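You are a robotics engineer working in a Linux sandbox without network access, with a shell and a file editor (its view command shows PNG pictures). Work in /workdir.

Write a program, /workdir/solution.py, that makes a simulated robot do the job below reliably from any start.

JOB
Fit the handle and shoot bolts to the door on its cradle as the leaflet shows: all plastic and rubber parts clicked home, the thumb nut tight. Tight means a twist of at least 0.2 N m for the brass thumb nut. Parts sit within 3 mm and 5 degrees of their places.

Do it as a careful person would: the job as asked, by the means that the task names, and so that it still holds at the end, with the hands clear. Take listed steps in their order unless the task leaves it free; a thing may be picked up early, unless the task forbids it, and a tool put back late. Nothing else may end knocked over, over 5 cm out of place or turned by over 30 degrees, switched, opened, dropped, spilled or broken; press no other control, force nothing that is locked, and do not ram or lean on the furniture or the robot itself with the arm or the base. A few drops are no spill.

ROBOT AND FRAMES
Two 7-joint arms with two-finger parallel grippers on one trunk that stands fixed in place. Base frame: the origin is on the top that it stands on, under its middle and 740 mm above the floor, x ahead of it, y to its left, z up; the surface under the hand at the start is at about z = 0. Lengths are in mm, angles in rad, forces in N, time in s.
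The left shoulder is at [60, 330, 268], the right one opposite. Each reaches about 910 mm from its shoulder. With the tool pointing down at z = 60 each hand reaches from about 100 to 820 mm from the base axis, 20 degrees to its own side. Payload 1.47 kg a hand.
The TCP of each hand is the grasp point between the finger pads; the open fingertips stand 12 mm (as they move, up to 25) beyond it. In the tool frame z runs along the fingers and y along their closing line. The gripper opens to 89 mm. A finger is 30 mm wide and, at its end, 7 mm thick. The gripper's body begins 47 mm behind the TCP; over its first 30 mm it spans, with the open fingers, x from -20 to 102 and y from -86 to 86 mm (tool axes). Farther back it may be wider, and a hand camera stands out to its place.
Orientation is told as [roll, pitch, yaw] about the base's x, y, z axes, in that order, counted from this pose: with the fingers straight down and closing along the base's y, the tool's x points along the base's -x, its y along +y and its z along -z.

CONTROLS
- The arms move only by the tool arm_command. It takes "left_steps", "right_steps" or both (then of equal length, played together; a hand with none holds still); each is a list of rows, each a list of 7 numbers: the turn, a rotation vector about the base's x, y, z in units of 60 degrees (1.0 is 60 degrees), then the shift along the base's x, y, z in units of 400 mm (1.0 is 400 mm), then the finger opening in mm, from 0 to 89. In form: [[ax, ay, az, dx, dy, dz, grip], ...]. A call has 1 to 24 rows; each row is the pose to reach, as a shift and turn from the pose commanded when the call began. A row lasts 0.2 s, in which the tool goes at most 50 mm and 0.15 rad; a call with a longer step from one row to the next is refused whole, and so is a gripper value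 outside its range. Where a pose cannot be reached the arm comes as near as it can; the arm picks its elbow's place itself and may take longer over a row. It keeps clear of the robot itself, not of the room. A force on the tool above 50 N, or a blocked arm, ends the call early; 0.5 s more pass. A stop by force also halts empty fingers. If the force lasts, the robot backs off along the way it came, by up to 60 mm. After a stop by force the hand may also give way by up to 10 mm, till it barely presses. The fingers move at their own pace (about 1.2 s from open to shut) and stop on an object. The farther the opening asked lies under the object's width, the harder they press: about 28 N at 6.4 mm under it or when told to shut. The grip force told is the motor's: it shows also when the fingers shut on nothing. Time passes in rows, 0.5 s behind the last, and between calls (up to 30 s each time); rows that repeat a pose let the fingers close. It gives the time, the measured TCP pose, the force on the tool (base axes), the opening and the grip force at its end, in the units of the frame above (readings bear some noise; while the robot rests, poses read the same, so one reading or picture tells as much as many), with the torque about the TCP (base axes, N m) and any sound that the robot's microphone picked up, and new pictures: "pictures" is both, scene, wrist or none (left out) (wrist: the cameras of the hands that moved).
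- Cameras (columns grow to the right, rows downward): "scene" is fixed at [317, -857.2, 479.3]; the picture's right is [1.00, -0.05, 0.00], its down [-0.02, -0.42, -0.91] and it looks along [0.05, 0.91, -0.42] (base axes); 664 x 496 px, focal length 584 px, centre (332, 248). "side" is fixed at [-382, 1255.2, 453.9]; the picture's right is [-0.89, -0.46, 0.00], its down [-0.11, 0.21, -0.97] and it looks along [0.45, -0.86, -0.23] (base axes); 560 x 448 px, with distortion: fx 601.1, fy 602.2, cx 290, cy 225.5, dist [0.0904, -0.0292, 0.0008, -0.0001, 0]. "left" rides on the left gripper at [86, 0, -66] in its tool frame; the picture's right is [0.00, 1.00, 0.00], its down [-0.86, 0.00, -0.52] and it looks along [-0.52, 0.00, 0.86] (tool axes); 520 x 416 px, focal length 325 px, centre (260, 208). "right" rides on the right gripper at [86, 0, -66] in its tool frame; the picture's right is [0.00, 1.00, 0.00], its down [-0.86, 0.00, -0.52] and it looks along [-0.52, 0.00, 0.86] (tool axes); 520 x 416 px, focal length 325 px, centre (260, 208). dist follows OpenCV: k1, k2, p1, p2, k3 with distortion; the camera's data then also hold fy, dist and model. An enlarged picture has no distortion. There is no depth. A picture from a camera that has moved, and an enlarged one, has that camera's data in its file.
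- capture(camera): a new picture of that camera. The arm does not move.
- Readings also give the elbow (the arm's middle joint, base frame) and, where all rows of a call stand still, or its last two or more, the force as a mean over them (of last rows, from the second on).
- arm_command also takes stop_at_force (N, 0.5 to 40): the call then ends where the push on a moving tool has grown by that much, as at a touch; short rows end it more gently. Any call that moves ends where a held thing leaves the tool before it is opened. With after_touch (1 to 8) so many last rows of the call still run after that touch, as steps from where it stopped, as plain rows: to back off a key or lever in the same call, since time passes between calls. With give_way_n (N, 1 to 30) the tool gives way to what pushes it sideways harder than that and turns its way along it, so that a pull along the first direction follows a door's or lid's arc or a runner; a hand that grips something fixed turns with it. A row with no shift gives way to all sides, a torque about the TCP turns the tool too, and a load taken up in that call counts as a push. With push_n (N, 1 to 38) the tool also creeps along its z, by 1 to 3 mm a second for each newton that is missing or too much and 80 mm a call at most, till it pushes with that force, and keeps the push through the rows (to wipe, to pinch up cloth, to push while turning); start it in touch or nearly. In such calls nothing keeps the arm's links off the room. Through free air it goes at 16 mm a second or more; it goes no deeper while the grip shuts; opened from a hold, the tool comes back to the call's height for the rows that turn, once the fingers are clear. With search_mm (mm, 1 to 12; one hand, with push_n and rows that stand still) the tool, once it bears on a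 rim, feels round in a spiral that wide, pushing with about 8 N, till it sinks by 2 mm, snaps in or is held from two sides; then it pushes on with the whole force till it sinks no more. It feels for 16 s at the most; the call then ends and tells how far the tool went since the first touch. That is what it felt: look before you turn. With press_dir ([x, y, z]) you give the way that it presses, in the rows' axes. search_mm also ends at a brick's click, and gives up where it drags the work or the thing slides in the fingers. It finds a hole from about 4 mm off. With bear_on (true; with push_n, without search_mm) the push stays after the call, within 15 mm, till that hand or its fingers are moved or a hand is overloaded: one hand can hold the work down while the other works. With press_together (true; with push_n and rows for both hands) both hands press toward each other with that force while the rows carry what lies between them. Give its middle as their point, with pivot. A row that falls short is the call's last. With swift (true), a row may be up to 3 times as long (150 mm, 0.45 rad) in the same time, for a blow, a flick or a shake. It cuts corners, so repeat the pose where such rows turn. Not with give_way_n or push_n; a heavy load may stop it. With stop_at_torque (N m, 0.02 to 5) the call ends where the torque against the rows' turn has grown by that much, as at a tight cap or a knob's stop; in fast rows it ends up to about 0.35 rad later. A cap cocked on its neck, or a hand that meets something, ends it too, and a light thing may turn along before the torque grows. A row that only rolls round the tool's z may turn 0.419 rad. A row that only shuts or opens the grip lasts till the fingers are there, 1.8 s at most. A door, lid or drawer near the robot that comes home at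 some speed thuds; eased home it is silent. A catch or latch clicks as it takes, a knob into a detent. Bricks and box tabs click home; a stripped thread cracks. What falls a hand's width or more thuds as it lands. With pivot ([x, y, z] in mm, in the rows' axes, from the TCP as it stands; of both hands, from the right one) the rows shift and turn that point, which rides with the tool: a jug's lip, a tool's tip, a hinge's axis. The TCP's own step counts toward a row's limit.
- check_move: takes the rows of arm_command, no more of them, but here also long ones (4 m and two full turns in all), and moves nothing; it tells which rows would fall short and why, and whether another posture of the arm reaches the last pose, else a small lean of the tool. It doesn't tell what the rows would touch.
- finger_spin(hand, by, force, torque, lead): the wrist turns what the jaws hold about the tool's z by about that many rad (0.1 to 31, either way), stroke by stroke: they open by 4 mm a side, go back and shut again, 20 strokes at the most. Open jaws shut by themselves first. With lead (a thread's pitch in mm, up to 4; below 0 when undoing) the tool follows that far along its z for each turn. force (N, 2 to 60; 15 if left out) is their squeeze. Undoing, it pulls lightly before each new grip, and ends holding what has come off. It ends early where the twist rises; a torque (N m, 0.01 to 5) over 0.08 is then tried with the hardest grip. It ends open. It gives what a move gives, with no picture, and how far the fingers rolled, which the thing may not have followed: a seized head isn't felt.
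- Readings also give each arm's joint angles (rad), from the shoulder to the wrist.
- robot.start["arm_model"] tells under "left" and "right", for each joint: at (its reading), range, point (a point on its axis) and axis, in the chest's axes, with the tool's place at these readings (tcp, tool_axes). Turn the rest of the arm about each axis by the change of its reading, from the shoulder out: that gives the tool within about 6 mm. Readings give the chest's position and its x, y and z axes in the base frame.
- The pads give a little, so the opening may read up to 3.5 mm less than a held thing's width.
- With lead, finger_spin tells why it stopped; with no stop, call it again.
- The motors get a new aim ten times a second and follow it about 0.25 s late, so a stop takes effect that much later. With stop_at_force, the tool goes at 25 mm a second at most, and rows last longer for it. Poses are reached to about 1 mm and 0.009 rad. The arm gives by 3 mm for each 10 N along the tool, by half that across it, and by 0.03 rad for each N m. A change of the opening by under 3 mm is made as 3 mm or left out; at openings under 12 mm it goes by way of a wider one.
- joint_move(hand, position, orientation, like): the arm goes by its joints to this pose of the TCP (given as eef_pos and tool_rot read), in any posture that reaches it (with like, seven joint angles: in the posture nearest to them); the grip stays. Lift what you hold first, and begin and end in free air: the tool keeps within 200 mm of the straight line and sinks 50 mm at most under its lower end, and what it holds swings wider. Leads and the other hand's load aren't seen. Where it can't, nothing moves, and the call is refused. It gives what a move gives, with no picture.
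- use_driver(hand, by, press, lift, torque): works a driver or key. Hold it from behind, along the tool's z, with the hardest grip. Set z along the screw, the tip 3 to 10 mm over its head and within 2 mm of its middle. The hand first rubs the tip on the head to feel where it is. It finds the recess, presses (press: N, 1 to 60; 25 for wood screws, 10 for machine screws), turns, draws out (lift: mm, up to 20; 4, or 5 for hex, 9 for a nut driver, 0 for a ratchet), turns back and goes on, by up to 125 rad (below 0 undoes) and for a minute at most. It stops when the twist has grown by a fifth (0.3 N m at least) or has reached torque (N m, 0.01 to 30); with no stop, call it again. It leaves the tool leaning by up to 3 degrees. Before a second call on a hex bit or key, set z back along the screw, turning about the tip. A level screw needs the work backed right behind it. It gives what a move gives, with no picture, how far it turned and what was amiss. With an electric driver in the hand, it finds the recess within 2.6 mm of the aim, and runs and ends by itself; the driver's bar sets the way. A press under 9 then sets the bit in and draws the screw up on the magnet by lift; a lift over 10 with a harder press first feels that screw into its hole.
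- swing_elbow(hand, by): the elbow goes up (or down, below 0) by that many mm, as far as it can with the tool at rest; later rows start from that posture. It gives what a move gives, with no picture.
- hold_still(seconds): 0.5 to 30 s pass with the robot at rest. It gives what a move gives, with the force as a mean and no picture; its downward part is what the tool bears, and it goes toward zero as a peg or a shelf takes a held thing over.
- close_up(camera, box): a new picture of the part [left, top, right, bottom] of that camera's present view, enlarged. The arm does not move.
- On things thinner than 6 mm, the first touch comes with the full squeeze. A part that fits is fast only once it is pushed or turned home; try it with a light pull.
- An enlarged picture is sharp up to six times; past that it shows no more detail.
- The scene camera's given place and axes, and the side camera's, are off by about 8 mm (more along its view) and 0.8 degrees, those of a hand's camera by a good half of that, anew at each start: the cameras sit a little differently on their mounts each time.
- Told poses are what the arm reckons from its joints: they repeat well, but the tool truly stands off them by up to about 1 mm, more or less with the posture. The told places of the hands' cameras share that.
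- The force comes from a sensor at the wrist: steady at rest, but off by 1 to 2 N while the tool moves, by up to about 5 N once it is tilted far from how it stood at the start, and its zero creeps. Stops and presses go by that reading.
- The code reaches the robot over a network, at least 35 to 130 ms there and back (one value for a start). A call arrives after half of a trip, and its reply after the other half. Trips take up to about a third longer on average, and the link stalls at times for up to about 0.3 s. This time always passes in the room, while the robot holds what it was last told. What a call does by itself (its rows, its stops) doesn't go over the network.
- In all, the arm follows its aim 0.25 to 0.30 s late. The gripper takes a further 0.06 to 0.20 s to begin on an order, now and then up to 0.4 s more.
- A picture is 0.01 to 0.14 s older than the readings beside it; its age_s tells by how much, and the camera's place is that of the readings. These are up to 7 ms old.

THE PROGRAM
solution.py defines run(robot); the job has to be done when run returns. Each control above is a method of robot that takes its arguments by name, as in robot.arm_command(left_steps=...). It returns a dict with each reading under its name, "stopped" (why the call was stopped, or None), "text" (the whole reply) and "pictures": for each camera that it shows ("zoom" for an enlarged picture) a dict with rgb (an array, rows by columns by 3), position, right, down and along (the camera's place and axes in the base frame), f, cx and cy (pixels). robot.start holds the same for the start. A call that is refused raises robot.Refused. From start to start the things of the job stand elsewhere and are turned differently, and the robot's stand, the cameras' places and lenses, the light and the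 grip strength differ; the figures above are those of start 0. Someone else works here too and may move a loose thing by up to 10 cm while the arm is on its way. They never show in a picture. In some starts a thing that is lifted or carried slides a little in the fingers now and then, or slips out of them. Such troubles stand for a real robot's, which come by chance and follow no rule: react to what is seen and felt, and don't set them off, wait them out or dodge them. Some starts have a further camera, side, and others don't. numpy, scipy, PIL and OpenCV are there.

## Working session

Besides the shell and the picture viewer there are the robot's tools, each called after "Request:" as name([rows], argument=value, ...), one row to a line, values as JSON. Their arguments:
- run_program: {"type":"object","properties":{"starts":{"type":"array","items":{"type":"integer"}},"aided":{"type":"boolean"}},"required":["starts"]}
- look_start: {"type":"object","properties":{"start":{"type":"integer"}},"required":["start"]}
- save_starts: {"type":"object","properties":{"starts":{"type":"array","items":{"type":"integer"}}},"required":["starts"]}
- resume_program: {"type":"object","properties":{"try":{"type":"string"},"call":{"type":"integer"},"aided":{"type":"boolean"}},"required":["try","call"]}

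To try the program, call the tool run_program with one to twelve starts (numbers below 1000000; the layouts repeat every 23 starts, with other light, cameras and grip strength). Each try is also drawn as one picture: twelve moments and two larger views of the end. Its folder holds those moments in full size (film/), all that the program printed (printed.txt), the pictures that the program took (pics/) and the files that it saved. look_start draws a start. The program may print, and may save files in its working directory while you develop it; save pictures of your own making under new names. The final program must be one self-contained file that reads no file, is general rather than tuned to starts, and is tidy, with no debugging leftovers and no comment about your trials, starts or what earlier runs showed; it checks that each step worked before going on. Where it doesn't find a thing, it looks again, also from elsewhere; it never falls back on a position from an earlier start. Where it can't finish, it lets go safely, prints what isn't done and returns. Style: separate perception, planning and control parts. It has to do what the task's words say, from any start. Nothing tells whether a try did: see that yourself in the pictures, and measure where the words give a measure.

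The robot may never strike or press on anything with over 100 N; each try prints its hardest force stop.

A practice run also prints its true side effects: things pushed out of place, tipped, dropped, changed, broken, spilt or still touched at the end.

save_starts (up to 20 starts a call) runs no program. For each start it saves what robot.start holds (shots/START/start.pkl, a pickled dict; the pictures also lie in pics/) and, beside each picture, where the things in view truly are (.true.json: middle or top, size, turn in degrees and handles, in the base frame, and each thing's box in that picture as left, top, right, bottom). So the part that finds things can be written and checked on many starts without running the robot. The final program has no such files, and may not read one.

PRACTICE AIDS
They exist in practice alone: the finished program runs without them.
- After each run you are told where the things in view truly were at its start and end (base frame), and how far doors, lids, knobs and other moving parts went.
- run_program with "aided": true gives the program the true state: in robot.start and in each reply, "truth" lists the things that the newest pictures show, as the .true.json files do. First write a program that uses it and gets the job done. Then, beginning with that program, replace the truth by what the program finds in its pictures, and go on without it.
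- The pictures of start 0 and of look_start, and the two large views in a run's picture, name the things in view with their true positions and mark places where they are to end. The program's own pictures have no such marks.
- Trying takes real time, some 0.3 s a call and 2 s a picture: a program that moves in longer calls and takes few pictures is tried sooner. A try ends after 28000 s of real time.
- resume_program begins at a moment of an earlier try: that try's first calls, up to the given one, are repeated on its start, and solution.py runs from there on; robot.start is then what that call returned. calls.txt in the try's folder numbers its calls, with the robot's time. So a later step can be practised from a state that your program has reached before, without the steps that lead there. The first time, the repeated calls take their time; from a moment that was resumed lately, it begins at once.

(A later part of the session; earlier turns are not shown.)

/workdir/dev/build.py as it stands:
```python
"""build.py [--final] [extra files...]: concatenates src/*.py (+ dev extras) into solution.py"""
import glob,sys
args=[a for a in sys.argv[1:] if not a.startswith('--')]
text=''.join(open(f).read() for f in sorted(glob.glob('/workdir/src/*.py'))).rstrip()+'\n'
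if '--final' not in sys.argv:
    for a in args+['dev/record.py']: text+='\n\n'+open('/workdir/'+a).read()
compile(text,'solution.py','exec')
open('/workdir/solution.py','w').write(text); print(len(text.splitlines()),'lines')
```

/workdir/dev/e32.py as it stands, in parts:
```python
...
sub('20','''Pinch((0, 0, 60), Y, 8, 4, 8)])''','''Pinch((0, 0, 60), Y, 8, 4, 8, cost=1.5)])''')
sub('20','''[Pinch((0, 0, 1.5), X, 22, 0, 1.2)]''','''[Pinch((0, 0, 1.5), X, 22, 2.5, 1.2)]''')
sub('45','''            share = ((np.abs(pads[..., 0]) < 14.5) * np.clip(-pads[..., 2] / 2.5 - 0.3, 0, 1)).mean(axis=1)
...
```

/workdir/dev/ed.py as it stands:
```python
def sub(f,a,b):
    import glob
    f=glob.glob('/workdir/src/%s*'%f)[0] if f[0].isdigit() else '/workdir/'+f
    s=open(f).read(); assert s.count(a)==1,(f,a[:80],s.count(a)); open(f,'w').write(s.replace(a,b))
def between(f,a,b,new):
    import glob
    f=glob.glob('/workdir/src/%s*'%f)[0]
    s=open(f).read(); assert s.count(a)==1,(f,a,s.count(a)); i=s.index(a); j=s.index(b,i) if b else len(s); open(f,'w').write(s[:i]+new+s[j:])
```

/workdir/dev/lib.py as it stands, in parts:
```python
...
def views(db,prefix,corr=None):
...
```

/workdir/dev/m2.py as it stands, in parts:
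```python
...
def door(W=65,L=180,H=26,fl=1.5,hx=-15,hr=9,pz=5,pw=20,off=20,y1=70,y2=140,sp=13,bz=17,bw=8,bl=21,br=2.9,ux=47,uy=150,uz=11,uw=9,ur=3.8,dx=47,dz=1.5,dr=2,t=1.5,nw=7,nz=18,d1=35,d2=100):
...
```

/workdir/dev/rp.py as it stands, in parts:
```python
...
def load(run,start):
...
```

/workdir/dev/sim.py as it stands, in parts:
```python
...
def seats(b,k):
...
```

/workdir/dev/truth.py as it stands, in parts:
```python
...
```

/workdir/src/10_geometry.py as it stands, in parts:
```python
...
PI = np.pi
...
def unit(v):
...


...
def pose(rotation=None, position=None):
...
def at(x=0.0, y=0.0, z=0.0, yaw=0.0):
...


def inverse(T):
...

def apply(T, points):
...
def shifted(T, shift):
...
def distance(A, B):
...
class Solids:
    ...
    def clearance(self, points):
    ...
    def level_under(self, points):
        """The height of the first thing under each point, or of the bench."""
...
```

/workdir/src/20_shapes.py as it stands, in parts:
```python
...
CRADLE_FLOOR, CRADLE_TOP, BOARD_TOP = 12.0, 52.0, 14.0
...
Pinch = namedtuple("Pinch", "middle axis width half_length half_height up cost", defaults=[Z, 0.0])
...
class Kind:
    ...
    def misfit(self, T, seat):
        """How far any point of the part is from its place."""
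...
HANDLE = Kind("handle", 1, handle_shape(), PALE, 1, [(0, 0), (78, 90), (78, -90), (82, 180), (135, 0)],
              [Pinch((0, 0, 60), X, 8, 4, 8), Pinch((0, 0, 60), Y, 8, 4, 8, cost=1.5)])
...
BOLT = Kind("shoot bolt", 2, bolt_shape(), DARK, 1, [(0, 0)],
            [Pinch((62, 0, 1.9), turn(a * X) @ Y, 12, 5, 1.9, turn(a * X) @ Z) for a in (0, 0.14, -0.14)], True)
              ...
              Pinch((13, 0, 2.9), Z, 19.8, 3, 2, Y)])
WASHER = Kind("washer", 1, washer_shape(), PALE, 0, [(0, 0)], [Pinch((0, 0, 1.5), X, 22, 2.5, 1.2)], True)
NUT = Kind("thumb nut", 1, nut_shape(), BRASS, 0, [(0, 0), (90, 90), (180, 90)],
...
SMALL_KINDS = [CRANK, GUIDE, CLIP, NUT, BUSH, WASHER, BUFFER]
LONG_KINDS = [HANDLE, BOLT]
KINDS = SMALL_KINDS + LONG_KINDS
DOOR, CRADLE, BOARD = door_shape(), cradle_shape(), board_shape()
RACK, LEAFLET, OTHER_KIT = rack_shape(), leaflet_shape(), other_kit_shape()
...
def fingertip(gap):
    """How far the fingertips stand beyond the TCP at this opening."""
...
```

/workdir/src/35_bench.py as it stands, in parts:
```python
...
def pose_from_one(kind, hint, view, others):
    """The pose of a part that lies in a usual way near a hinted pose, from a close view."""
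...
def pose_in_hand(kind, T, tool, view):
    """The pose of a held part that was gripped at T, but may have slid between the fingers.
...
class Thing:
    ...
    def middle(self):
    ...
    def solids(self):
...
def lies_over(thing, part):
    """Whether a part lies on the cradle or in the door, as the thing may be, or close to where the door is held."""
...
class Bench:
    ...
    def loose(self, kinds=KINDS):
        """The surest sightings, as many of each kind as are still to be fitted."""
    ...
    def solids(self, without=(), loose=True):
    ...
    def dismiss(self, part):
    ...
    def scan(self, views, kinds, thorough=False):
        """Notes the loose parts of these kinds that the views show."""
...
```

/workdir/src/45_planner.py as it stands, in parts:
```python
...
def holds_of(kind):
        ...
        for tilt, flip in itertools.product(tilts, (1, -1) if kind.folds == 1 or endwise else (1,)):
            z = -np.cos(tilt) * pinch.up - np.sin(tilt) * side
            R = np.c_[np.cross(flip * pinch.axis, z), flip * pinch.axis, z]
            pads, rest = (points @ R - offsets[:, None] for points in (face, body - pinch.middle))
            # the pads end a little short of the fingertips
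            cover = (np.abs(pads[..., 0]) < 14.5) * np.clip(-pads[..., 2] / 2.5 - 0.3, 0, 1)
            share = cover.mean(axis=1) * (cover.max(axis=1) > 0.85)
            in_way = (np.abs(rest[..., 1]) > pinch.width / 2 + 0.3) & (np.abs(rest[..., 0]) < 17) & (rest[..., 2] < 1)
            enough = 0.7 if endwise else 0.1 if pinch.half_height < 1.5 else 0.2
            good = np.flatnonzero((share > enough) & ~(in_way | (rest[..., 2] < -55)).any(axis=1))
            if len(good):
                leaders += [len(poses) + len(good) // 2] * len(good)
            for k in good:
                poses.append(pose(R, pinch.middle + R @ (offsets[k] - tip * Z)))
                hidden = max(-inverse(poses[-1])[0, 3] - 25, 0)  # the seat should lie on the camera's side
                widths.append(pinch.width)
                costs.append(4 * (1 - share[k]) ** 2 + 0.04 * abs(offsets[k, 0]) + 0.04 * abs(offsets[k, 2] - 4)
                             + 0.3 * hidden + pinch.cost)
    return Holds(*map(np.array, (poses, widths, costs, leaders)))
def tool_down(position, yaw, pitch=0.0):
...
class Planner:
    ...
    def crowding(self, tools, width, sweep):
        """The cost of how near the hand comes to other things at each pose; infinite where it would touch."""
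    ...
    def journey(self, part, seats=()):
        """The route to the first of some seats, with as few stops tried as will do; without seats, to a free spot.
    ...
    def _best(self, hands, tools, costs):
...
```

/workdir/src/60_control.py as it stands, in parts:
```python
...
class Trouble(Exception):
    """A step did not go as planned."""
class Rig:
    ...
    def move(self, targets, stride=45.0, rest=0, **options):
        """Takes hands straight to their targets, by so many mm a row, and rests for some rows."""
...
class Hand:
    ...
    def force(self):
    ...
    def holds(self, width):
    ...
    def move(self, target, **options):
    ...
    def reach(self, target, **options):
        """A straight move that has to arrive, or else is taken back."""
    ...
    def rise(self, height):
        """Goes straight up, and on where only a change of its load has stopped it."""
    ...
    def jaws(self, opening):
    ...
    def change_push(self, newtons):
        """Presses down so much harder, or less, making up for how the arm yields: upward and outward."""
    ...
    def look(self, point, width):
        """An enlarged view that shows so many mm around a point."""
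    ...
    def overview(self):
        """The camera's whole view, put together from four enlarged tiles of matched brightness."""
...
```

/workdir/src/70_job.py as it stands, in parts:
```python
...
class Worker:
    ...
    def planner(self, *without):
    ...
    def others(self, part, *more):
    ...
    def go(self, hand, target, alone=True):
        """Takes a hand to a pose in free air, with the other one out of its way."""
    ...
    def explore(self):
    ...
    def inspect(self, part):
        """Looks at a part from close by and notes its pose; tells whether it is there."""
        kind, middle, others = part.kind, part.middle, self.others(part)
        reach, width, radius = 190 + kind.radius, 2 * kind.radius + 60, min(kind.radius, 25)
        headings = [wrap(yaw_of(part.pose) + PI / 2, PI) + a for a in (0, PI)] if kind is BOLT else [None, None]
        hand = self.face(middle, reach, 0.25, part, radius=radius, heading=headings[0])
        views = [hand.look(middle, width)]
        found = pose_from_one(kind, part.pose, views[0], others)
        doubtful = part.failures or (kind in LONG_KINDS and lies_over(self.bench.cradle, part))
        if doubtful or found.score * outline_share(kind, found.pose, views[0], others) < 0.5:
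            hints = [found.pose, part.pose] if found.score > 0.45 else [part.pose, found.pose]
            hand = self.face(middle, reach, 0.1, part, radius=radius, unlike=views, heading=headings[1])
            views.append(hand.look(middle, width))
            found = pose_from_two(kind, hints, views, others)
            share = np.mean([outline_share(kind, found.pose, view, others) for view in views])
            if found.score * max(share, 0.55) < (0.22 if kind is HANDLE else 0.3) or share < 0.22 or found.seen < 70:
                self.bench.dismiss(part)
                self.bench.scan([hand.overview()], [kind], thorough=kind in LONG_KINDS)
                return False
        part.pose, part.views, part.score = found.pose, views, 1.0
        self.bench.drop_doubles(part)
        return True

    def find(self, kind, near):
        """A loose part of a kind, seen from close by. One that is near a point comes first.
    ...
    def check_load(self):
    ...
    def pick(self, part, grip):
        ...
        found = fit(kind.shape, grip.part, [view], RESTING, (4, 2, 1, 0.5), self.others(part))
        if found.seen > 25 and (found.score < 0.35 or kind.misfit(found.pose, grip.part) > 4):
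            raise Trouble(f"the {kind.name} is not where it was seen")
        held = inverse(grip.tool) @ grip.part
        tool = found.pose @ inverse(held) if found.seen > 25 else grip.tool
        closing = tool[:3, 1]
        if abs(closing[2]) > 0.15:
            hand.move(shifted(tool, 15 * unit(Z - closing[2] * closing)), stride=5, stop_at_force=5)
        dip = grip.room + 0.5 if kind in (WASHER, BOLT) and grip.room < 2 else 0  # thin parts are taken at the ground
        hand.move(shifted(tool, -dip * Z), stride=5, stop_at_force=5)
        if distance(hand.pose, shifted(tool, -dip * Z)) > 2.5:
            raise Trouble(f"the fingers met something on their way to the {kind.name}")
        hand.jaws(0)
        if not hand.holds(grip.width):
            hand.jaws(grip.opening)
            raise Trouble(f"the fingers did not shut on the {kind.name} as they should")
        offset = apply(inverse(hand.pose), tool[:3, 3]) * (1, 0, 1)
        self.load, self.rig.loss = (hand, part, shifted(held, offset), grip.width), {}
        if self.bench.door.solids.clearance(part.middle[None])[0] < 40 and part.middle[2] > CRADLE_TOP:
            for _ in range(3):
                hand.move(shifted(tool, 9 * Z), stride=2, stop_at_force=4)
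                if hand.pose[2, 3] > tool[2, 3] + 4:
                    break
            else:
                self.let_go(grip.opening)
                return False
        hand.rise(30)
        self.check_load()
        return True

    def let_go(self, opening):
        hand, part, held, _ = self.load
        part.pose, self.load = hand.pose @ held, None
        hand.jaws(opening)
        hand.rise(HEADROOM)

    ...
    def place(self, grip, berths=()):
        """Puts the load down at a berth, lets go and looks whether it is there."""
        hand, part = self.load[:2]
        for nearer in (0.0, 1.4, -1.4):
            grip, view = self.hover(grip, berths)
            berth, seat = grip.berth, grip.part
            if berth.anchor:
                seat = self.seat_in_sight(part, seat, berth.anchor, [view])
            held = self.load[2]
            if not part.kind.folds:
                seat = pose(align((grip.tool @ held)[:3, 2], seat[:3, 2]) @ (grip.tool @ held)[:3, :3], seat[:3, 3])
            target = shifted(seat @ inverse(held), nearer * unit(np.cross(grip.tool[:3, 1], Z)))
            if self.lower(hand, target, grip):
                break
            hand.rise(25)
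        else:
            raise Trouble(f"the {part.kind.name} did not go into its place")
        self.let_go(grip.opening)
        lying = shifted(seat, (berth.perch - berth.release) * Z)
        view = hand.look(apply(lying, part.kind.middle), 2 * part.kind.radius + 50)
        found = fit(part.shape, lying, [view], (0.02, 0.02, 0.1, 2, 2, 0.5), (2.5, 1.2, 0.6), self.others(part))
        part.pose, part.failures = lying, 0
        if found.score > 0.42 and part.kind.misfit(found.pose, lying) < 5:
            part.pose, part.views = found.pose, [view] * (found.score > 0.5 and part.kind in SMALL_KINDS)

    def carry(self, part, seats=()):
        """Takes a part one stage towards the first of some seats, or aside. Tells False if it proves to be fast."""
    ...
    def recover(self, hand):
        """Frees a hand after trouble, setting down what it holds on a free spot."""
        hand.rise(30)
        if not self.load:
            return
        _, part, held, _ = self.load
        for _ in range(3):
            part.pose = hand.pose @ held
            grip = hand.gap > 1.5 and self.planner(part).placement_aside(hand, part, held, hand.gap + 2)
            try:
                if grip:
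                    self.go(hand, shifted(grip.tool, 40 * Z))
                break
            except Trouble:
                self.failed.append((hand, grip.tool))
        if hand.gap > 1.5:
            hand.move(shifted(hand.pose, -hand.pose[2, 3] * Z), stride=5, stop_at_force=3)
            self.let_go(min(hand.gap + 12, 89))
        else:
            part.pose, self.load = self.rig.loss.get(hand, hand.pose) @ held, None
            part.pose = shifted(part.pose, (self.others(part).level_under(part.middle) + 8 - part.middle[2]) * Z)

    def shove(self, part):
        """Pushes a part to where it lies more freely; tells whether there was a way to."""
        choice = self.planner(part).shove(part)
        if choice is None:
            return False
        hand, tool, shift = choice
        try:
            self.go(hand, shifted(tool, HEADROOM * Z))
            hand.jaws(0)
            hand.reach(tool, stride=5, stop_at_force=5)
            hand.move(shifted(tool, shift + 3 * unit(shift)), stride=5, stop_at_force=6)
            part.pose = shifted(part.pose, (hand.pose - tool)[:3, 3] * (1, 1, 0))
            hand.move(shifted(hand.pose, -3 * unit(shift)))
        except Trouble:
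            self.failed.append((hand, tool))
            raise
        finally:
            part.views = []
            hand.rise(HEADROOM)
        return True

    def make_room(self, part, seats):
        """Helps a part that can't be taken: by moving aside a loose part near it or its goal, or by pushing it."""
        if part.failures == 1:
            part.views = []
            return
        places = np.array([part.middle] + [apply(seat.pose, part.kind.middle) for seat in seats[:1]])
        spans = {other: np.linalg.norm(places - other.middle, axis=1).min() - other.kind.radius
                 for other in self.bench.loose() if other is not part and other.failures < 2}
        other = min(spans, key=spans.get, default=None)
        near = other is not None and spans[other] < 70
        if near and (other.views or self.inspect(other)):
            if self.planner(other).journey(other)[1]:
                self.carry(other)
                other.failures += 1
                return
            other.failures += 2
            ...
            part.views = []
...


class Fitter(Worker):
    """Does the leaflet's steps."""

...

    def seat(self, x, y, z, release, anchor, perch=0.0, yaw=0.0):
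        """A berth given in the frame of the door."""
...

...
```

```bash
cd /workdir/dev && cat > e36.py <<'EOF'
from ed import *
sub('20','''LONG_KINDS = [HANDLE, BOLT]
''','''LONG_KINDS = [HANDLE, BOLT]
THIN_KINDS = [WASHER, BOLT]
''')
sub('70','''        found = pose_from_one(kind, part.pose, views[0], others)
        doubtful = part.failures or (kind in LONG_KINDS and lies_over(self.bench.cradle, part))
''','''        found = resting = pose_from_one(kind, part.pose, views[0], others)
        doubtful = part.failures or found.seen < 60 or (kind in LONG_KINDS and lies_over(self.bench.cradle, part))
''')
sub('70','''                self.bench.scan([hand.overview()], [kind], thorough=kind in LONG_KINDS)
                return False
''','''                self.bench.scan([hand.overview()], [kind], thorough=kind in LONG_KINDS or part.score == 1)
                return False
            if kind in SMALL_KINDS and resting.score > 0.5 and kind.misfit(found.pose, resting.pose) < 3.2:
                found = resting
''')
between('70','''        if self.bench.door.solids.clearance(part.middle[None])[0] < 40 and part.middle[2] > CRADLE_TOP:
''','''    def let_go(''','''        if not self.lift(grip.opening):
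            return False
        self.check_load()
        return True

    def lift(self, opening):
        """Raises the load a little. Lets go, and tells False, if a light pull shows that it is fast on the door."""
        hand, part = self.load[:2]
        if self.bench.door.solids.clearance(part.middle[None])[0] < 40 and part.middle[2] > CRADLE_TOP:
            start = hand.pose
            for _ in range(3):
                hand.move(shifted(start, 9 * Z), stride=2, stop_at_force=4)
                if hand.pose[2, 3] > start[2, 3] + 4:
                    break
            else:
                self.let_go(opening)
                return False
        hand.rise(25)
        return True

''')
sub('70','''                break
            hand.rise(25)
        else:
''','''                break
            if not self.lift(grip.opening):
                return
        else:
''')
sub('70','''        hand.rise(30)
        if not self.load:
            return
        _, part, held, _ = self.load
        for _ in range(3):
''','''        if not self.load:
            return hand.rise(30)
        _, part, held, width = self.load
        part.pose, tips = hand.pose @ held, apply(hand.pose, [fingertip(hand.gap) * Z])
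        if not hand.holds(width) and self.others(part).clearance(tips)[0] < 15:
            return self.let_go(max(width, hand.gap) + 5)  # the fingers may have shut on something else
        if not self.lift(width + 5):
            return
        for _ in range(3):
''')
sub('70','''            hand.reach(tool, stride=5, stop_at_force=5)
            hand.move(shifted(tool, shift + 3 * unit(shift)), stride=5, stop_at_force=6)
''','''            if part.kind in THIN_KINDS and self.others(part).level_under(part.middle) > part.middle[2] - 4:
                hand.move(shifted(tool, -4 * Z), stride=3, stop_at_force=2)
                hand.change_push(-max(hand.force[2], 0))
                tool = hand.pose if distance(hand.pose, tool) < 5 else tool
            hand.reach(tool, stride=5, stop_at_force=5)
            hand.move(shifted(tool, shift + 3 * unit(shift)), stride=5, stop_at_force=6)
''')
between('70','''    def make_room(''','''class Fitter(''','''    def clear_away(self, part):
        """Carries or pushes aside a part that is in the way; tells whether there was a way to."""
        if not (part.views or self.inspect(part)):
            return True
        if self.planner(part).journey(part)[1] is None:
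            part.failures += 2
            return self.shove(part)
        self.carry(part)
        part.failures += 1
        return True

    def make_room(self, part, seats):
        """Helps a part that can't be taken: by moving aside a loose part near it or its goal, or by pushing it."""
        if part.failures == 1:
            part.views = []
            return
        places = np.array([part.middle] + [apply(seat.pose, part.kind.middle) for seat in seats[:1]])
        spans = {other: np.linalg.norm(places - other.middle, axis=1).min() - other.kind.radius
                 for other in self.bench.loose() if other is not part and other.failures < 2}
        near = sorted((other for other in spans if spans[other] < 70), key=spans.get)[:3]
        in_way = (other for other in near if part.failures > 4
                  or other.kind not in THIN_KINDS and self.planner(part, other).journey(part, seats)[1])
        if not (any(map(self.clear_away, in_way)) or self.shove(part) or any(map(self.clear_away, near))):
            part.views = []
            if part.failures > 4:
                self.bench.dismiss(part)
            raise Trouble(f"no way was found to take the {part.kind.name}")


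''')
sub('70','if kind in (WASHER, BOLT) and grip.room < 2','if kind in THIN_KINDS and grip.room < 2')
EOF
PYTHONPATH=. python e36.py && cd .. && grep -n "def level_under" -A14 src/10_geometry.py; grep -n "def clearance" -A12 src/10_geometry.py; grep -n "^def apply" -A4 src/10_geometry.py; cat dev/force.py
```

```text
135:    def level_under(self, points):
136-        """The height of the first thing under each point, or of the bench."""
137-        heights = np.zeros(np.shape(points)[:-1])
138-        for planes, corners in self.bodies:
139-            top = body_top(planes, points[..., 0], points[..., 1])
140-            heights = np.maximum(heights, np.where(top <= points[..., 2], top, 0))
141-        return heights
142-
143-    def _spans(self, points, eye, margin):
144-        """Where the line from each point (0) to the eye (1) enters and leaves each body."""
145-        room = self.planes[:, 3] + margin - points @ self.planes[:, :3].T
146-        rate = (eye - points) @ self.planes[:, :3].T
147-        rate[np.abs(rate) < 1e-9] = 1e-9
148-        crossing = room / rate
149-        enter = np.maximum.reduceat(np.where(rate < 0, crossing, 0.0), self.starts, axis=1)
132:    def clearance(self, points):
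133-        return self.gaps(points).min(axis=1) if self.bodies else np.full(len(points), 1e3)
134-
135-    def level_under(self, points):
136-        """The height of the first thing under each point, or of the bench."""
137-        heights = np.zeros(np.shape(points)[:-1])
138-        for planes, corners in self.bodies:
139-            top = body_top(planes, points[..., 0], points[..., 1])
140-            heights = np.maximum(heights, np.where(top <= points[..., 2], top, 0))
141-        return heights
142-
143-    def _spans(self, points, eye, margin):
144-        """Where the line from each point (0) to the eye (1) enters and leaves each body."""
55:def apply(T, points):
56-    return np.asarray(points, float) @ T[:3, :3].T + T[:3, 3]
57-
58-
59-def shifted(T, shift):
_place=Worker.place
def _fplace(self,grip,berths=()):
    if self.load[1].kind is HANDLE and grip.berth.anchor and not getattr(self,'_f1',0):
        self._f1=1; print('FORCED handle error'); grip=grip._replace(part=shifted(grip.part,-4.5*Y), tool=shifted(grip.tool,-4.5*Y))
    return _place(self,grip,berths)
Worker.place=_fplace
_cd=Fitter.carry_door
def _fcd(self,home,seat):
    if not getattr(self,'_f2',0):
        self._f2=1; print('FORCED door error'); seat=shifted(seat,4.5*Y)
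    return _cd(self,home,seat)
Fitter.carry_door=_fcd
```

```bash
cd /workdir && sed -i 's/        hand.rise(25)\n        return True//' src/70_job.py && cd dev && cat > e37.py <<'EOF'
from ed import *
sub('70','''        hand.rise(25)
        return True
''','''        hand.rise(30)
        return True
''')
EOF
PYTHONPATH=. python e37.py && cd .. && cat > dev/exp_washer.py <<'EOF'
def run(robot):
    f=Fitter(robot); f.explore()
    w=f.find(WASHER,np.zeros(3))
    f.carry(w)
    for press,lean,across in ((0,0,0),(4,0,0),(10,0,0),(0,0,6),(2,0.05,6),(2,0,-6),(1,0,0)):
        print('######## trial',press,lean,across)
        w=f.find(WASHER,w.middle); w.views=[]
        if not f.inspect(w): continue
        ground=float(f.others(w).level_under(w.middle+3*Z))
        tools=np.array([tool_down(np.r_[w.middle[:2],ground],yaw,lean)@at(across,0,-fingertip(22)) for yaw in np.arange(24)*PI/12])
        pl=f.planner(w); hand,tool=pl._best(f.hands,tools,pl.crowding(at(z=2)@tools,22.0,12))
        f.go(hand,shifted(tool,40*Z)); hand.jaws(32)
        hand.move(shifted(tool,-4*Z),stride=4,stop_at_force=2)
        hand.change_push(press-max(hand.force[2],0))
        hand.jaws(0); g0=hand.gap; T0=hand.pose
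        hand.rise(40); g1=hand.gap
        held=inverse(T0)@w.pose
        if g1>15:
            v=hand.look(apply(hand.pose@held,WASHER.middle),70); pose_in_hand(WASHER,hand.pose@held,hand.pose,v)
            T=hand.pose
            try:
                hand.move(shifted(T,(0,0,100))@at(yaw=0.6)); hand.move(T)
            except Trouble as t: print(t)
            g2=hand.gap
            v=hand.look(apply(hand.pose@held,WASHER.middle),70); pose_in_hand(WASHER,hand.pose@held,hand.pose,v)
            hand.move(shifted(T0,-2*Z),stride=5,stop_at_force=3)
            print('RESULT',press,lean,across,'gaps',g0,g1,g2,hand.gap,'z',T0[2,3]-tool[2,3])
        else: print('RESULT',press,lean,across,'gaps',g0,g1,'z',T0[2,3]-tool[2,3])
        hand.jaws(32); hand.rise(50); w.views=[]
    w=f.find(WASHER,w.middle); print('######## shove'); f.shove(w); f.find(WASHER,w.middle)
EOF
python dev/build.py dev/trace.py dev/exp_washer.py
```

```text
2728 lines
```

Request:
run_program(starts=[1,2])

```text
start 1: the program ran to its end; ended at 286 s after 191 calls; force stops 0; side effects: none; picture: runs/034_start1/film.png
truly, at the start (base frame, mm): door handle middle [381.0, 114.0, 43.0], turned 117.0 degrees; loft door panel middle [445.0, -166.0, 13.0], turned -89.0 degrees; bolt crank middle [297.0, 222.0, 8.0], turned -99.0 degrees; shoot bolt middle [187.0, 131.0, 19.0], turned 20.0 degrees; shoot bolt middle [203.0, 88.0, 19.0], turned 20.0 degrees; spindle washer middle [410.0, -436.0, 23.0], turned -90.0 degrees; spindle bush middle [177.0, -627.0, 7.0], turned 162.0 degrees; push-on clip middle [502.0, -420.0, 6.0], turned 119.0 degrees; door buffer middle [104.0, -541.0, 8.0], turned 37.0 degrees; push-on clip middle [470.0, -384.0, 6.0], turned 123.0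 degrees; door buffer middle [160.0, -541.0, 8.0], turned -117.0 degrees; bolt guide middle [143.0, -156.0, 7.0], turned 171.0 degrees; bolt guide middle [339.0, -395.0, 7.0], turned 78.0 degrees; bolt guide middle [168.0, -372.0, 7.0], turned -162.0 degrees; bolt guide middle [463.0, -571.0, 7.0], turned -167.0 degrees; brass thumb nut middle [529.0, -506.0, 7.0], turned 156.0 degrees
truly, at the end (base frame, mm): door handle middle [381.0, 114.0, 43.0], turned 117.0 degrees; loft door panel middle [445.0, -166.0, 13.0], turned -89.0 degrees; bolt crank middle [297.0, 222.0, 8.0], turned -99.0 degrees; shoot bolt middle [187.0, 131.0, 19.0], turned 20.0 degrees; shoot bolt middle [203.0, 88.0, 19.0], turned 20.0 degrees; spindle washer middle [542.0, -606.0, 2.0], turned -75.0 degrees; spindle bush middle [177.0, -627.0, 7.0], turned 162.0 degrees; push-on clip middle [502.0, -420.0, 6.0], turned 119.0 degrees; push-on clip middle [470.0, -384.0, 6.0], turned 123.0 degrees; door buffer middle [160.0, -541.0, 8.0], turned -117.0 degrees; bolt guide middle [143.0, -156.0, 7.0], turned 171.0 degrees; bolt guide middle [339.0, -395.0, 7.0], turned 78.0 degrees; bolt guide middle [463.0, -571.0, 7.0], turned -167.0 degrees; brass thumb nut middle [529.0, -506.0, 7.0], turned 156.0 degrees; mortise lock middle [468.0, -833.0, 32.0], turned -90.0 degrees; lock holder middle [430.0, -833.0, 11.0], turned -90.0 degrees

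END calls 191 sim 285.7 real 293 cpu 53

start 2: the program ran to its end; ended at 289 s after 195 calls; force stops 0; side effects: none; picture: runs/034_start2/film.png
truly, at the start (base frame, mm): door handle middle [543.0, 363.0, 43.0], turned -163.0 degrees; loft door panel middle [444.0, 34.0, 13.0], turned -91.0 degrees; bolt crank middle [129.0, 45.0, 8.0], turned -171.0 degrees; shoot bolt middle [283.0, 308.0, 19.0], turned -1.0 degrees; shoot bolt middle [282.0, 262.0, 19.0], turned -1.0 degrees; spindle washer middle [432.0, -238.0, 23.0], turned -93.0 degrees; spindle bush middle [508.0, -320.0, 7.0], turned -103.0 degrees; push-on clip middle [172.0, -275.0, 6.0], turned -169.0 degrees; door buffer middle [577.0, -259.0, 8.0], turned 154.0 degrees; push-on clip middle [326.0, -457.0, 6.0], turned -100.0 degrees; door buffer middle [154.0, -100.0, 8.0], turned -167.0 degrees; bolt guide middle [101.0, -63.0, 7.0], turned 167.0 degrees; bolt guide middle [426.0, -459.0, 7.0], turned 70.0 degrees; bolt guide middle [104.0, -144.0, 7.0], turned 97.0 degrees; bolt guide middle [179.0, -5.0, 7.0], turned -12.0 degrees; brass thumb nut middle [502.0, -258.0, 7.0], turned 110.0 degrees
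truly, at the end (base frame, mm): door handle middle [543.0, 363.0, 43.0], turned -163.0 degrees; loft door panel middle [444.0, 34.0, 13.0], turned -91.0 degrees; bolt crank middle [129.0, 45.0, 8.0], turned -171.0 degrees; shoot bolt middle [283.0, 308.0, 19.0], turned -1.0 degrees; shoot bolt middle [282.0, 262.0, 19.0], turned -1.0 degrees; spindle washer middle [285.0, -298.0, 16.0], turned -92.0 degrees; spindle bush middle [508.0, -320.0, 7.0], turned -103.0 degrees; door buffer middle [577.0, -259.0, 8.0], turned 154.0 degrees; push-on clip middle [326.0, -457.0, 6.0], turned -100.0 degrees; door buffer middle [154.0, -100.0, 8.0], turned -167.0 degrees; bolt guide middle [101.0, -63.0, 7.0], turned 167.0 degrees; bolt guide middle [426.0, -459.0, 7.0], turned 70.0 degrees; bolt guide middle [104.0, -144.0, 7.0], turned 97.0 degrees; bolt guide middle [179.0, -5.0, 7.0], turned -12.0 degrees; brass thumb nut middle [502.0, -258.0, 7.0], turned 110.0 degrees; board of door fittings middle [339.0, -287.0, 14.0], turned -93.0 degrees

END calls 195 sim 288.9 real 319 cpu 63
```

```bash
cd /workdir && for s in 1 2; do grep "RESULT\|pose_in_hand" runs/034_start$s/out.txt | cut -c1-200; done; sed -n '/trial 0 0 0/,/trial 4/p' runs/034_start1/out.txt | sed "s/{'head pan, tilt': \[[-0-9., ]*\]}//" | cut -c1-200; sed -n '/## shove/,$p' runs/034_start1/out.txt | sed "s/{'head pan, tilt': \[[-0-9., ]*\]}//" | cut -c1-200; sed -n '/## shove/,$p' runs/034_start2/out.txt | sed "s/{'head pan, tilt': \[[-0-9., ]*\]}//" | cut -c1-200
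```

```text
  > pose_in_hand [519.8 -603.5 29.2 y119.9 t0.3] = Fit([520.0 -603.5 29.3 y119.9 t0.3] s0.69 n126) f056_pose_in_hand share (0.64) misfit 0.2
  > pose_in_hand [518.5 -605.0 40.0 y0.0 t0.2] = Fit([519.2 -605.4 40.5 y0.0 t0.2] s0.79 n134) f059_pose_in_hand share (0.47) misfit 1.0
  > pose_in_hand [519.1 -605.6 39.4 y0.0 t0.5] = Fit([519.8 -606.4 39.8 y0.0 t0.6] s0.79 n135) f060_pose_in_hand share (0.40) misfit 1.2
RESULT 0 0 0 gaps 22.0 22.0 22.0 22.0 z -0.46362433464518205
  > pose_in_hand [517.3 -606.4 37.1 y0.0 t0.4] = Fit([518.2 -604.4 37.9 y0.0 t0.2] s0.80 n126) f063_pose_in_hand share (0.58) misfit 2.3
  > pose_in_hand [518.5 -606.8 36.5 y0.0 t0.4] = Fit([519.1 -605.5 37.1 y0.0 t0.4] s0.75 n126) f064_pose_in_hand share (0.55) misfit 1.5
RESULT 4 0 0 gaps 21.3 21.3 21.3 21.3 z -0.6636243346451813
  > pose_in_hand [517.0 -605.3 34.4 y-0.1 t0.7] = Fit([518.2 -603.4 35.4 y-0.1 t0.6] s0.63 n130) f067_pose_in_hand share (0.54) misfit 2.4
  > pose_in_hand [517.0 -606.6 33.9 y-0.4 t0.6] = Fit([518.0 -604.1 34.9 y-0.5 t1.9] s0.63 n126) f068_pose_in_hand share (0.71) misfit 2.9
RESULT 10 0 0 gaps 21.3 21.3 21.3 21.3 z -0.46362433464518205
  > pose_in_hand [519.4 -601.2 39.9 y0.1 t0.8] = Fit([520.2 -601.1 40.6 y0.1 t0.7] s0.77 n145) f071_pose_in_hand share (0.55) misfit 1.1
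  > pose_in_hand [519.5 -601.3 40.6 y0.3 t1.0] = Fit([519.6 -600.5 40.8 y0.4 t0.8] s0.80 n135) f072_pose_in_hand share (0.71) misfit 0.8
RESULT 0 0 6 gaps 22.0 22.0 22.0 22.0 z -0.16362433464518134
  > pose_in_hand [520.0 -599.2 38.6 y0.0 t1.1] = Fit([520.4 -599.5 38.9 y-0.0 t1.0] s0.79 n135) f075_pose_in_hand share (0.53) misfit 0.7
  > pose_in_hand [519.7 -599.0 37.4 y-0.0 t1.5] = Fit([519.8 -599.3 37.5 y-0.1 t1.4] s0.78 n132) f076_pose_in_hand share (0.55) misfit 0.3
RESULT 2 0.05 6 gaps 22.0 22.0 22.0 0.0 z 0.06857349747046015
  > pose_in_hand [521.1 -605.0 38.1 y0.1 t0.3] = Fit([521.8 -605.8 38.7 y0.1 t0.2] s0.79 n126) f079_pose_in_hand share (0.66) misfit 1.2
  > pose_in_hand [521.8 -605.1 38.0 y0.1 t0.3] = Fit([521.3 -604.5 37.6 y0.1 t0.2] s0.74 n139) f080_pose_in_hand share (0.61) misfit 0.8
RESULT 2 0 -6 gaps 21.3 21.3 21.3 21.3 z -0.46362433464518205
  > pose_in_hand [520.9 -606.4 38.6 y0.0 t0.4] = Fit([521.3 -606.6 39.0 y0.0 t0.4] s0.83 n126) f083_pose_in_hand share (0.60) misfit 0.7
  > pose_in_hand [521.0 -606.3 39.6 y0.3 t0.2] = Fit([521.5 -606.5 40.0 y0.3 t0.1] s0.84 n126) f084_pose_in_hand share (0.62) misfit 0.7
RESULT 1 0 0 gaps 21.3 21.3 21.3 21.3 z -0.46362433464518205
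  > pose_in_hand [292.5 -280.3 44.0 y164.8 t0.2] = Fit([291.7 -280.5 43.7 y164.8 t0.3] s0.69 n142) f057_pose_in_hand share (0.73) misfit 0.9
  > pose_in_hand [292.6 -279.9 53.1 y-0.0 t0.2] = Fit([293.0 -280.0 53.1 y-0.0 t0.3] s0.80 n124) f060_pose_in_hand share (0.57) misfit 0.5
  > pose_in_hand [291.7 -279.9 53.3 y0.0 t0.2] = Fit([292.2 -279.8 53.5 y-0.0 t0.2] s0.81 n124) f061_pose_in_hand share (0.58) misfit 0.6
RESULT 0 0 0 gaps 21.1 21.1 21.1 21.1 z -0.6264299340444595
  > pose_in_hand [294.2 -279.5 51.7 y-0.0 t0.3] = Fit([293.3 -279.0 51.9 y-0.0 t0.3] s0.72 n125) f064_pose_in_hand share (0.57) misfit 1.0
  > pose_in_hand [295.1 -279.9 53.0 y-0.1 t0.3] = Fit([294.2 -279.5 53.2 y-0.1 t0.4] s0.67 n125) f065_pose_in_hand share (0.58) misfit 1.0
RESULT 4 0 0 gaps 21.1 21.1 21.1 21.1 z -0.5264335554558954
  > pose_in_hand [292.7 -278.5 49.8 y0.0 t0.5] = Fit([292.1 -278.1 50.0 y0.0 t0.6] s0.68 n123) f068_pose_in_hand share (0.58) misfit 0.7
  > pose_in_hand [291.8 -278.3 49.2 y0.4 t0.6] = Fit([291.4 -277.7 49.6 y0.4 t0.7] s0.68 n123) f069_pose_in_hand share (0.58) misfit 0.9
RESULT 10 0 0 gaps 21.1 21.1 21.1 21.1 z -0.6264283192444751
  > pose_in_hand [292.5 -279.6 53.8 y-0.0 t0.3] = Fit([292.4 -279.3 54.0 y0.0 t0.5] s0.76 n148) f072_pose_in_hand share (0.65) misfit 0.4
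  > pose_in_hand [292.6 -279.8 53.7 y-0.3 t0.5] = Fit([292.8 -279.6 53.9 y-0.4 t0.5] s0.80 n135) f073_pose_in_hand share (0.59) misfit 0.3
RESULT 0 0 6 gaps 22.1 22.1 22.1 22.1 z -0.5264302877790357
  > pose_in_hand [292.6 -280.2 52.9 y0.1 t0.4] = Fit([292.1 -279.6 53.2 y0.1 t0.5] s0.64 n148) f076_pose_in_hand share (0.70) misfit 0.8
  > pose_in_hand [293.4 -280.3 52.8 y0.0 t0.2] = Fit([292.8 -279.7 53.1 y0.1 t0.3] s0.63 n144) f077_pose_in_hand share (0.68) misfit 0.9
RESULT 2 0.05 6 gaps 22.1 22.1 22.1 22.1 z -0.3942266815810811
  > pose_in_hand [292.1 -278.9 52.4 y0.1 t0.6] = Fit([291.3 -279.0 52.0 y0.0 t0.5] s0.69 n136) f080_pose_in_hand share (0.75) misfit 1.0
  > pose_in_hand [291.6 -278.8 51.9 y-0.3 t0.5] = Fit([291.1 -279.2 51.3 y-0.3 t0.6] s0.66 n146) f081_pose_in_hand share (0.77) misfit 0.9
RESULT 2 0 -6 gaps 22.1 22.1 22.1 22.1 z -0.726424752659689
  > pose_in_hand [290.3 -279.1 53.7 y-0.0 t0.3] = Fit([290.0 -279.1 53.6 y-0.0 t0.3] s0.79 n124) f084_pose_in_hand share (0.57) misfit 0.4
  > pose_in_hand [290.1 -279.6 53.5 y0.1 t0.3] = Fit([289.8 -279.5 53.5 y0.1 t0.3] s0.79 n125) f085_pose_in_hand share (0.57) misfit 0.4
RESULT 1 0 0 gaps 21.1 21.1 21.1 21.1 z -0.7264210498166221
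######## trial 0 0 0
== inspect washer@[519.8 -604.9 -0.3 y120.0 t0.1]
#71 t116.4 joint  r 526.9,-599.6,108.7 0.0,0.251,0.785 F0.2,0.1,-0.5 g30.4/0  
  > pose_from_one [519.8 -604.9 -0.3 y120.0 t0.1] = Fit([519.0 -605.1 -0.3 y0.0 t0.2] s0.80 n168) f058_pose_from_one share (1.00) misfit 0.8
  < inspect True 0.2s
#73 t117.7 joint  r 518.9,-605.0,66.2 0.002,-0.002,0.26 F0.2,0.1,0.1 g30.4/0  
#74 t120.9 arm_c {'stop_at_force': 2} r 519.4,-605.7,24.8 0.002,0.0,0.262 F-0.1,0.3,0.7 g30.4/0 STOP 12 (right hand): F 
#75 t121.7 arm_c  r 519.4,-605.7,24.8 0.002,0.0,0.262 F0.0,0.2,0.3 g30.4/0  
#76 t122.9 arm_c  r 519.4,-605.8,25.2 0.002,0.0,0.262 F-0.2,-0.2,0.9 g22.0/27  
#77 t123.9 arm_c  r 518.9,-605.7,65.5 0.002,0.0,0.262 F0.1,0.0,-0.3 g22.0/28  
  > pose_in_hand [518.5 -605.0 40.0 y0.0 t0.2] = Fit([519.2 -605.4 40.5 y0.0 t0.2] s0.79 n134) f059_pose_in_hand share (0.47) misfit 1.0
#79 t125.6 arm_c  r 518.6,-604.8,165.4 0.003,0.005,-0.34 F0.2,0.0,-0.2 g22.0/28  
#80 t127.2 arm_c  r 519.4,-606.1,64.9 -0.007,-0.003,0.262 F0.6,0.3,0.1 g22.0/28  
  > pose_in_hand [519.1 -605.6 39.4 y0.0 t0.5] = Fit([519.8 -606.4 39.8 y0.0 t0.6] s0.79 n135) f060_pose_in_hand share (0.40) misfit 1.2
#82 t130.0 arm_c {'stop_at_force': 3} r 519.8,-606.1,25.2 0.007,0.0,0.267 F0.2,-0.2,0.0 g22.0/28 STOP 9 (right hand): F 
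RESULT 0 0 0 gaps 22.0 22.0 22.0 22.0 z -0.46362433464518205
#83 t131.2 arm_c  r 519.7,-606.1,25.1 0.007,0.0,0.267 F0.2,0.0,0.0 g31.8/0  
#84 t132.1 arm_c  r 519.0,-606.5,75.3 0.007,0.0,0.267 F0.2,-0.1,-0.5 g31.8/0  
######## trial 4 0 0
######## shove
== shove washer@[521.2 -606.3 -0.3 y0.0 t0.6]
  < shove (right [500.4 -606.3 26.8 y90.0 t180.0] [20.0, 0.0, 0.0]) 22.4s
#183 t273.3 joint  r 500.0,-606.0,81.5 -0.002,-0.002,-1.573 F0.1,-0.3,0.6 g31.5/0  
#184 t274.6 arm_c  r 500.0,-606.0,81.4 -0.002,-0.002,-1.574 F0.0,-0.1,0.6 g0.0/23  
#185 t279.5 arm_c {'stop_at_force': 2} r 501.1,-606.6,24.3 0.002,0.002,-1.567 F0.0,-0.1,0.8 g0.0/23 STOP 20 (right hand): F 
#186 t280.3 arm_c  r 501.1,-606.6,24.3 0.002,0.002,-1.567 F-0.1,-0.1,0.7 g0.0/23  
#187 t282.6 arm_c {'stop_at_force': 6} r 524.3,-606.8,25.6 0.002,0.002,-1.567 F0.0,0.0,0.3 g0.0/23  
#188 t283.4 arm_c  r 520.8,-607.2,25.4 0.002,0.002,-1.567 F-0.1,-0.3,0.6 g0.0/22  
#189 t284.4 arm_c  r 520.7,-606.4,79.9 0.002,0.002,-1.567 F-0.1,-0.1,0.3 g0.0/22  
  < shove True 22.5s
== inspect washer@[544.4 -606.5 -0.3 y0.0 t0.6]
#190 t285.7 joint  r 540.8,-614.8,108.0 0.002,0.25,-1.834 F0.4,-0.2,0.1 g0.0/23  
  > pose_from_one [544.4 -606.5 -0.3 y0.0 t0.6] = Fit([542.4 -606.6 -0.3 y0.0 t0.2] s0.74 n172) f086_pose_from_one share (1.00) misfit 2.1
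  < inspect True 0.3s
######## shove
== shove washer@[290.6 -279.5 13.7 y-0.0 t0.4]
  < shove (left [289.4 -257.5 43.1 y-15.0 t167.4] [-5.2, -19.3, 0.0]) 23.3s
#187 t275.2 joint  l 289.3,-257.7,98.1 0.0,-0.222,2.881 F0.2,-0.4,0.1 g31.7/0  
#188 t276.6 arm_c  l 289.3,-257.8,98.1 0.0,-0.222,2.881 F0.2,-0.4,0.1 g0.0/23  
#189 t281.5 arm_c {'stop_at_force': 2} l 289.6,-257.4,41.0 0.0,-0.222,2.881 F0.0,-0.3,0.5 g0.0/22 STOP 20 (left hand): F 
#190 t282.3 arm_c  l 289.6,-257.4,41.0 0.0,-0.222,2.881 F-0.1,-0.4,0.4 g0.0/23  
#191 t284.1 arm_c {'stop_at_force': 6} l 283.4,-279.6,40.9 0.0,-0.222,2.879 F0.1,-0.4,0.2 g0.0/23  
#192 t285.1 arm_c  l 284.4,-276.5,41.2 0.0,-0.222,2.881 F0.2,-0.5,0.5 g0.0/22  
#193 t286.2 arm_c  l 284.4,-276.3,95.2 -0.002,-0.222,2.881 F0.2,-0.5,0.0 g0.0/23  
  < shove True 23.4s
== inspect washer@[284.4 -301.7 13.7 y-0.0 t0.4]
#194 t288.9 joint  l 286.8,-291.7,122.6 0.002,0.248,1.307 F-0.1,-0.2,0.4 g0.0/23  
  > pose_from_one [284.4 -301.7 13.7 y-0.0 t0.4] = Fit([284.3 -298.0 13.7 y-0.0 t0.5] s0.77 n172) f087_pose_from_one share (1.00) misfit 3.8
  < inspect True 0.3s
```

```bash
cd /workdir/dev && cat > e38.py <<'EOF'
from ed import *
sub('20','[Pinch((0, 0, 1.5), X, 22, 2.5, 1.2)]','[Pinch((0, 0, 1.5), X, 22, 0, 1.2)]')
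sub('45','''            enough = 0.7 if endwise else 0.1 if pinch.half_height < 1.5 else 0.2
            good = np.flatnonzero((share > enough) & ~(in_way | (rest[..., 2] < -55)).any(axis=1))
''','''            enough = share > (0.7 if endwise else 0.2)
            if kind in THIN_KINDS and tilt % PI == 0:  # upright fingers can go on down to the ground
                enough |= (offsets[:, 2] >= 0) & (np.abs(offsets[:, 0]) <= 8)
            good = np.flatnonzero(enough & ~(in_way | (rest[..., 2] < -55)).any(axis=1))
''')
sub('70','''        dip = grip.room + 0.5 if kind in THIN_KINDS and grip.room < 2 else 0  # thin parts are taken at the ground
        hand.move(shifted(tool, -dip * Z), stride=5, stop_at_force=5)
        if distance(hand.pose, shifted(tool, -dip * Z)) > 2.5:
''','''        dip = grip.room + 2.5 if kind in THIN_KINDS and grip.room < 2 else 0  # thin parts are taken at the ground
        hand.move(shifted(tool, -dip * Z), stride=5, stop_at_force=3 if dip else 5)
        if distance(hand.pose, shifted(tool, -dip / 2 * Z)) > 2.5 + dip / 6:
''')
EOF
PYTHONPATH=. python e38.py && cd .. && cat dev/flip.py; cat dev/sim.py
```

```text
"""every rest of every kind, from a free place: is there a route?"""
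from sim import *
s=int(sys.argv[1]); b,R=mkbench(s); rig=Rig(R); cy=b.cradle.pose[1,3]
for k in(HANDLE,BUSH,CRANK,BOLT,CLIP,GUIDE,WASHER,NUT,BUFFER):
    if k is BUSH: b.door.pose=b.cradle.pose@at(z=52)
    S=[Berth(T,rel,10,b.door) for T,rel in seats(b,k)]; ps=b.loose([k])
    for i,rest in enumerate(k.rests[1:] if k.name.split()[-1] in sys.argv[2:] else []):
        t=time.time(); ps[0].pose=at(*((470,cy-60) if k is not HANDLE else (500,cy+260)),0,0.7+i)@rest; print(k.name,'rest',i+1); move(b,rig,ps[0],S,0); print('   %.0fs'%(time.time()-t))
    for p,T in zip(ps,S): p.pose=T.pose; p.loose=False
"""planner on the true layouts"""
import time
from lib import *
from truth import things
NAMES={'handle':HANDLE,'crank':CRANK,'shoot bolt':BOLT,'washer':WASHER,'bush':BUSH,'clip':CLIP,'buffer':BUFFER,'guide':GUIDE,'nut':NUT}
def true_pose(t):
    k=next(v for n,v in NAMES.items() if n in t['name']); yaw,tilt=np.radians([t['yaw'],t['tilt']])
    if 5<t['tilt']<175: R=turn((yaw+PI/2)*Z)@turn(tilt*X)
    else: R=turn((yaw+(0 if k in(HANDLE,BOLT) else PI/2))*Z)@turn(tilt*X)
    T=pose(R,np.array(t['centre'])-R@k.middle)
    low=apply(T,k.shape.solids.corners)[:,2].min(); g=min((0,12,14,17,21.5),key=lambda z:abs(z-low))
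    return k,shifted(T,(g-low)*Z) if abs(g-low)<1.6 else T
LEAF=[-62,-45,13,3,5,0,3,10,4,20,0,5,0,65,-3,30,0,39,29,16]
def mkbench(s):
    T=things(s); b=Bench(); g=lambda n:[t for t in T if n in t['name']]
    d=g('panel')[0]; w=g('washer')[0]['centre']; cy=round((w[1]+255-25)/50)*50+25
    b.door=b.add(DOOR,at(d['centre'][0]-4,d['centre'][1],0,np.radians(d['yaw']+90))); b.cradle=b.add(CRADLE,at(274.5,cy))
    b.board=b.add(BOARD,at(w[0]-90,w[1]-54)); bs=g('shoot bolt'); m=np.mean([t['centre'] for t in bs],axis=0)
    b.add(RACK,at(m[0],m[1],0,np.radians(bs[0]['yaw'])))
    b.foreign=robot_room()+next_bench_room().placed(at(y=cy))+LEAFLET.solids.placed(at(549,cy+LEAF[s]))+other_kit_room().placed(at(314,cy+550))+LEAFLET.solids.placed(at(530,cy+800))
    for t in T:
        if 'panel' not in t['name']: k,P=true_pose(t); b.add(k.shape,P,k,1.0)
    class R: start=pickle.load(open('/workdir/shots/%d/start.pkl'%s,'rb'))
    return b,R
def seats(b,k):
    D=b.cradle.pose@at(z=52)
    return {HANDLE:[(D@at(-15,0,-40,-PI/2),2.5)],BUSH:[(D@at(-15,0,6),2.5)],CRANK:[(D@at(-15,0,14),.5)],BOLT:[(D@at(-15-20*s,0,18.2,s*PI/2),4) for s in(1,-1)],CLIP:[(D@at(-15+20*s,0,22),2.5) for s in(1,-1)],
     GUIDE:[(D@at(x,y,18.2),2.5) for x,y in GUIDE_BOSSES],WASHER:[(D@at(-15,0,30),3)],NUT:[(D@at(-15,0,33),6.5)],BUFFER:[(D@at(x,y,12),2.5) for x,y in BUFFER_BOSSES]}[k]
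def desc(g): return '%s%.0f° w%.0f/%.0f r%.1f'%(g.hand.name[0],np.degrees(angle(g.tool[:3,2],-Z)),g.width,g.opening,g.room)
def teleport(rig,hand,T):
    rig.readings=dict(rig.readings); n=hand.name
    rig.readings[n+'_eef_pos']=T[:3,3]; rig.readings[n+'_tool_rot']=Rotation.from_matrix(T[:3,:3]@TOOL_DOWN).as_euler('xyz'); rig.readings[n+'_joint angles']=hand.kinematics.solve(T)[0][0]; rig.readings[n+'_finger_gap']=30.
def ways(rig,P,a,z):
    teleport(rig,a.hand,P.parking(a.hand)); out=''
    for g in (a,z):
        T=shifted(g.tool,55*Z); out+='' if P.way(g.hand,T) else ' NOWAY'; teleport(rig,g.hand,T)
    return out
def move(b,rig,p,goals,limit):
    k=p.kind; lines=[]; worst=0
    for hop in range(6):
        t=time.time(); P=Planner(b,rig.hands,[p]); c,a,z=P.journey(p,goals)
        if a is None:
            t=time.time(); sh=P.shove(p); print('  NO PLAN',k.name,p.middle.round(),np.degrees(angle(p.pose[:3,2],Z)).round(),'shove',sh and (sh[0].name,sh[1][:3,3].round(),round(np.degrees(angle(sh[1][:3,2],-Z))),sh[2].round()),'%.1fs'%(time.time()-t))
            if not sh: return False
            p.pose=shifted(p.pose,sh[2]); continue
        hold=inverse(a.part)@a.tool; w=ways(rig,P,a,z); done=not goals or z.berth is goals[0]; worst=max(worst,c+100*bool(w))
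        lines.append('%s c%.1f %s>%s %s tip%s%s'%(p.middle.round().astype(int).tolist(),c,desc(a),desc(z),'goal' if done else '',apply(hold,fingertip(a.width)*Z).round(1).tolist(),w)); p.pose=z.berth.pose
        if done: break
    if worst>limit: print('  ',k.name,' | '.join(lines))
    return True
if __name__=='__main__':
 limit=float(sys.argv[1])
 for s in map(int,sys.argv[2:]):
  b,R=mkbench(s); rig=Rig(R); print('START',s)
  for p in b.loose():
    if np.all(np.abs(apply(inverse(b.cradle.pose),p.middle)[:2])<(76,196)): move(b,rig,p,[],limit/2)
  for k in(HANDLE,BUSH,CRANK,BOLT,CLIP,GUIDE,WASHER,NUT,BUFFER):
    if k is BUSH:
        g=Planner(b,rig.hands,[b.door]).door_grips(b.door.pose,b.cradle.pose@at(z=52))
        if g is None or limit<1: print('   door',g and [(x[:3,3].round().tolist(),round(np.degrees(angle(x[:3,2],-Z)))) for x in g.values()])
        b.door.pose=b.cradle.pose@at(z=52)
    S=[Berth(T,rel,10,b.door) for T,rel in seats(b,k)]
    ps=b.loose([k])
    if k is BOLT: ps.sort(key=lambda p:-p.middle[1])
    for i,p in enumerate(ps):
        move(b,rig,p,S[i:],limit*(1 if k in(GUIDE,BUFFER) else .4))
        p.pose=S[i].pose; p.loose=False
```

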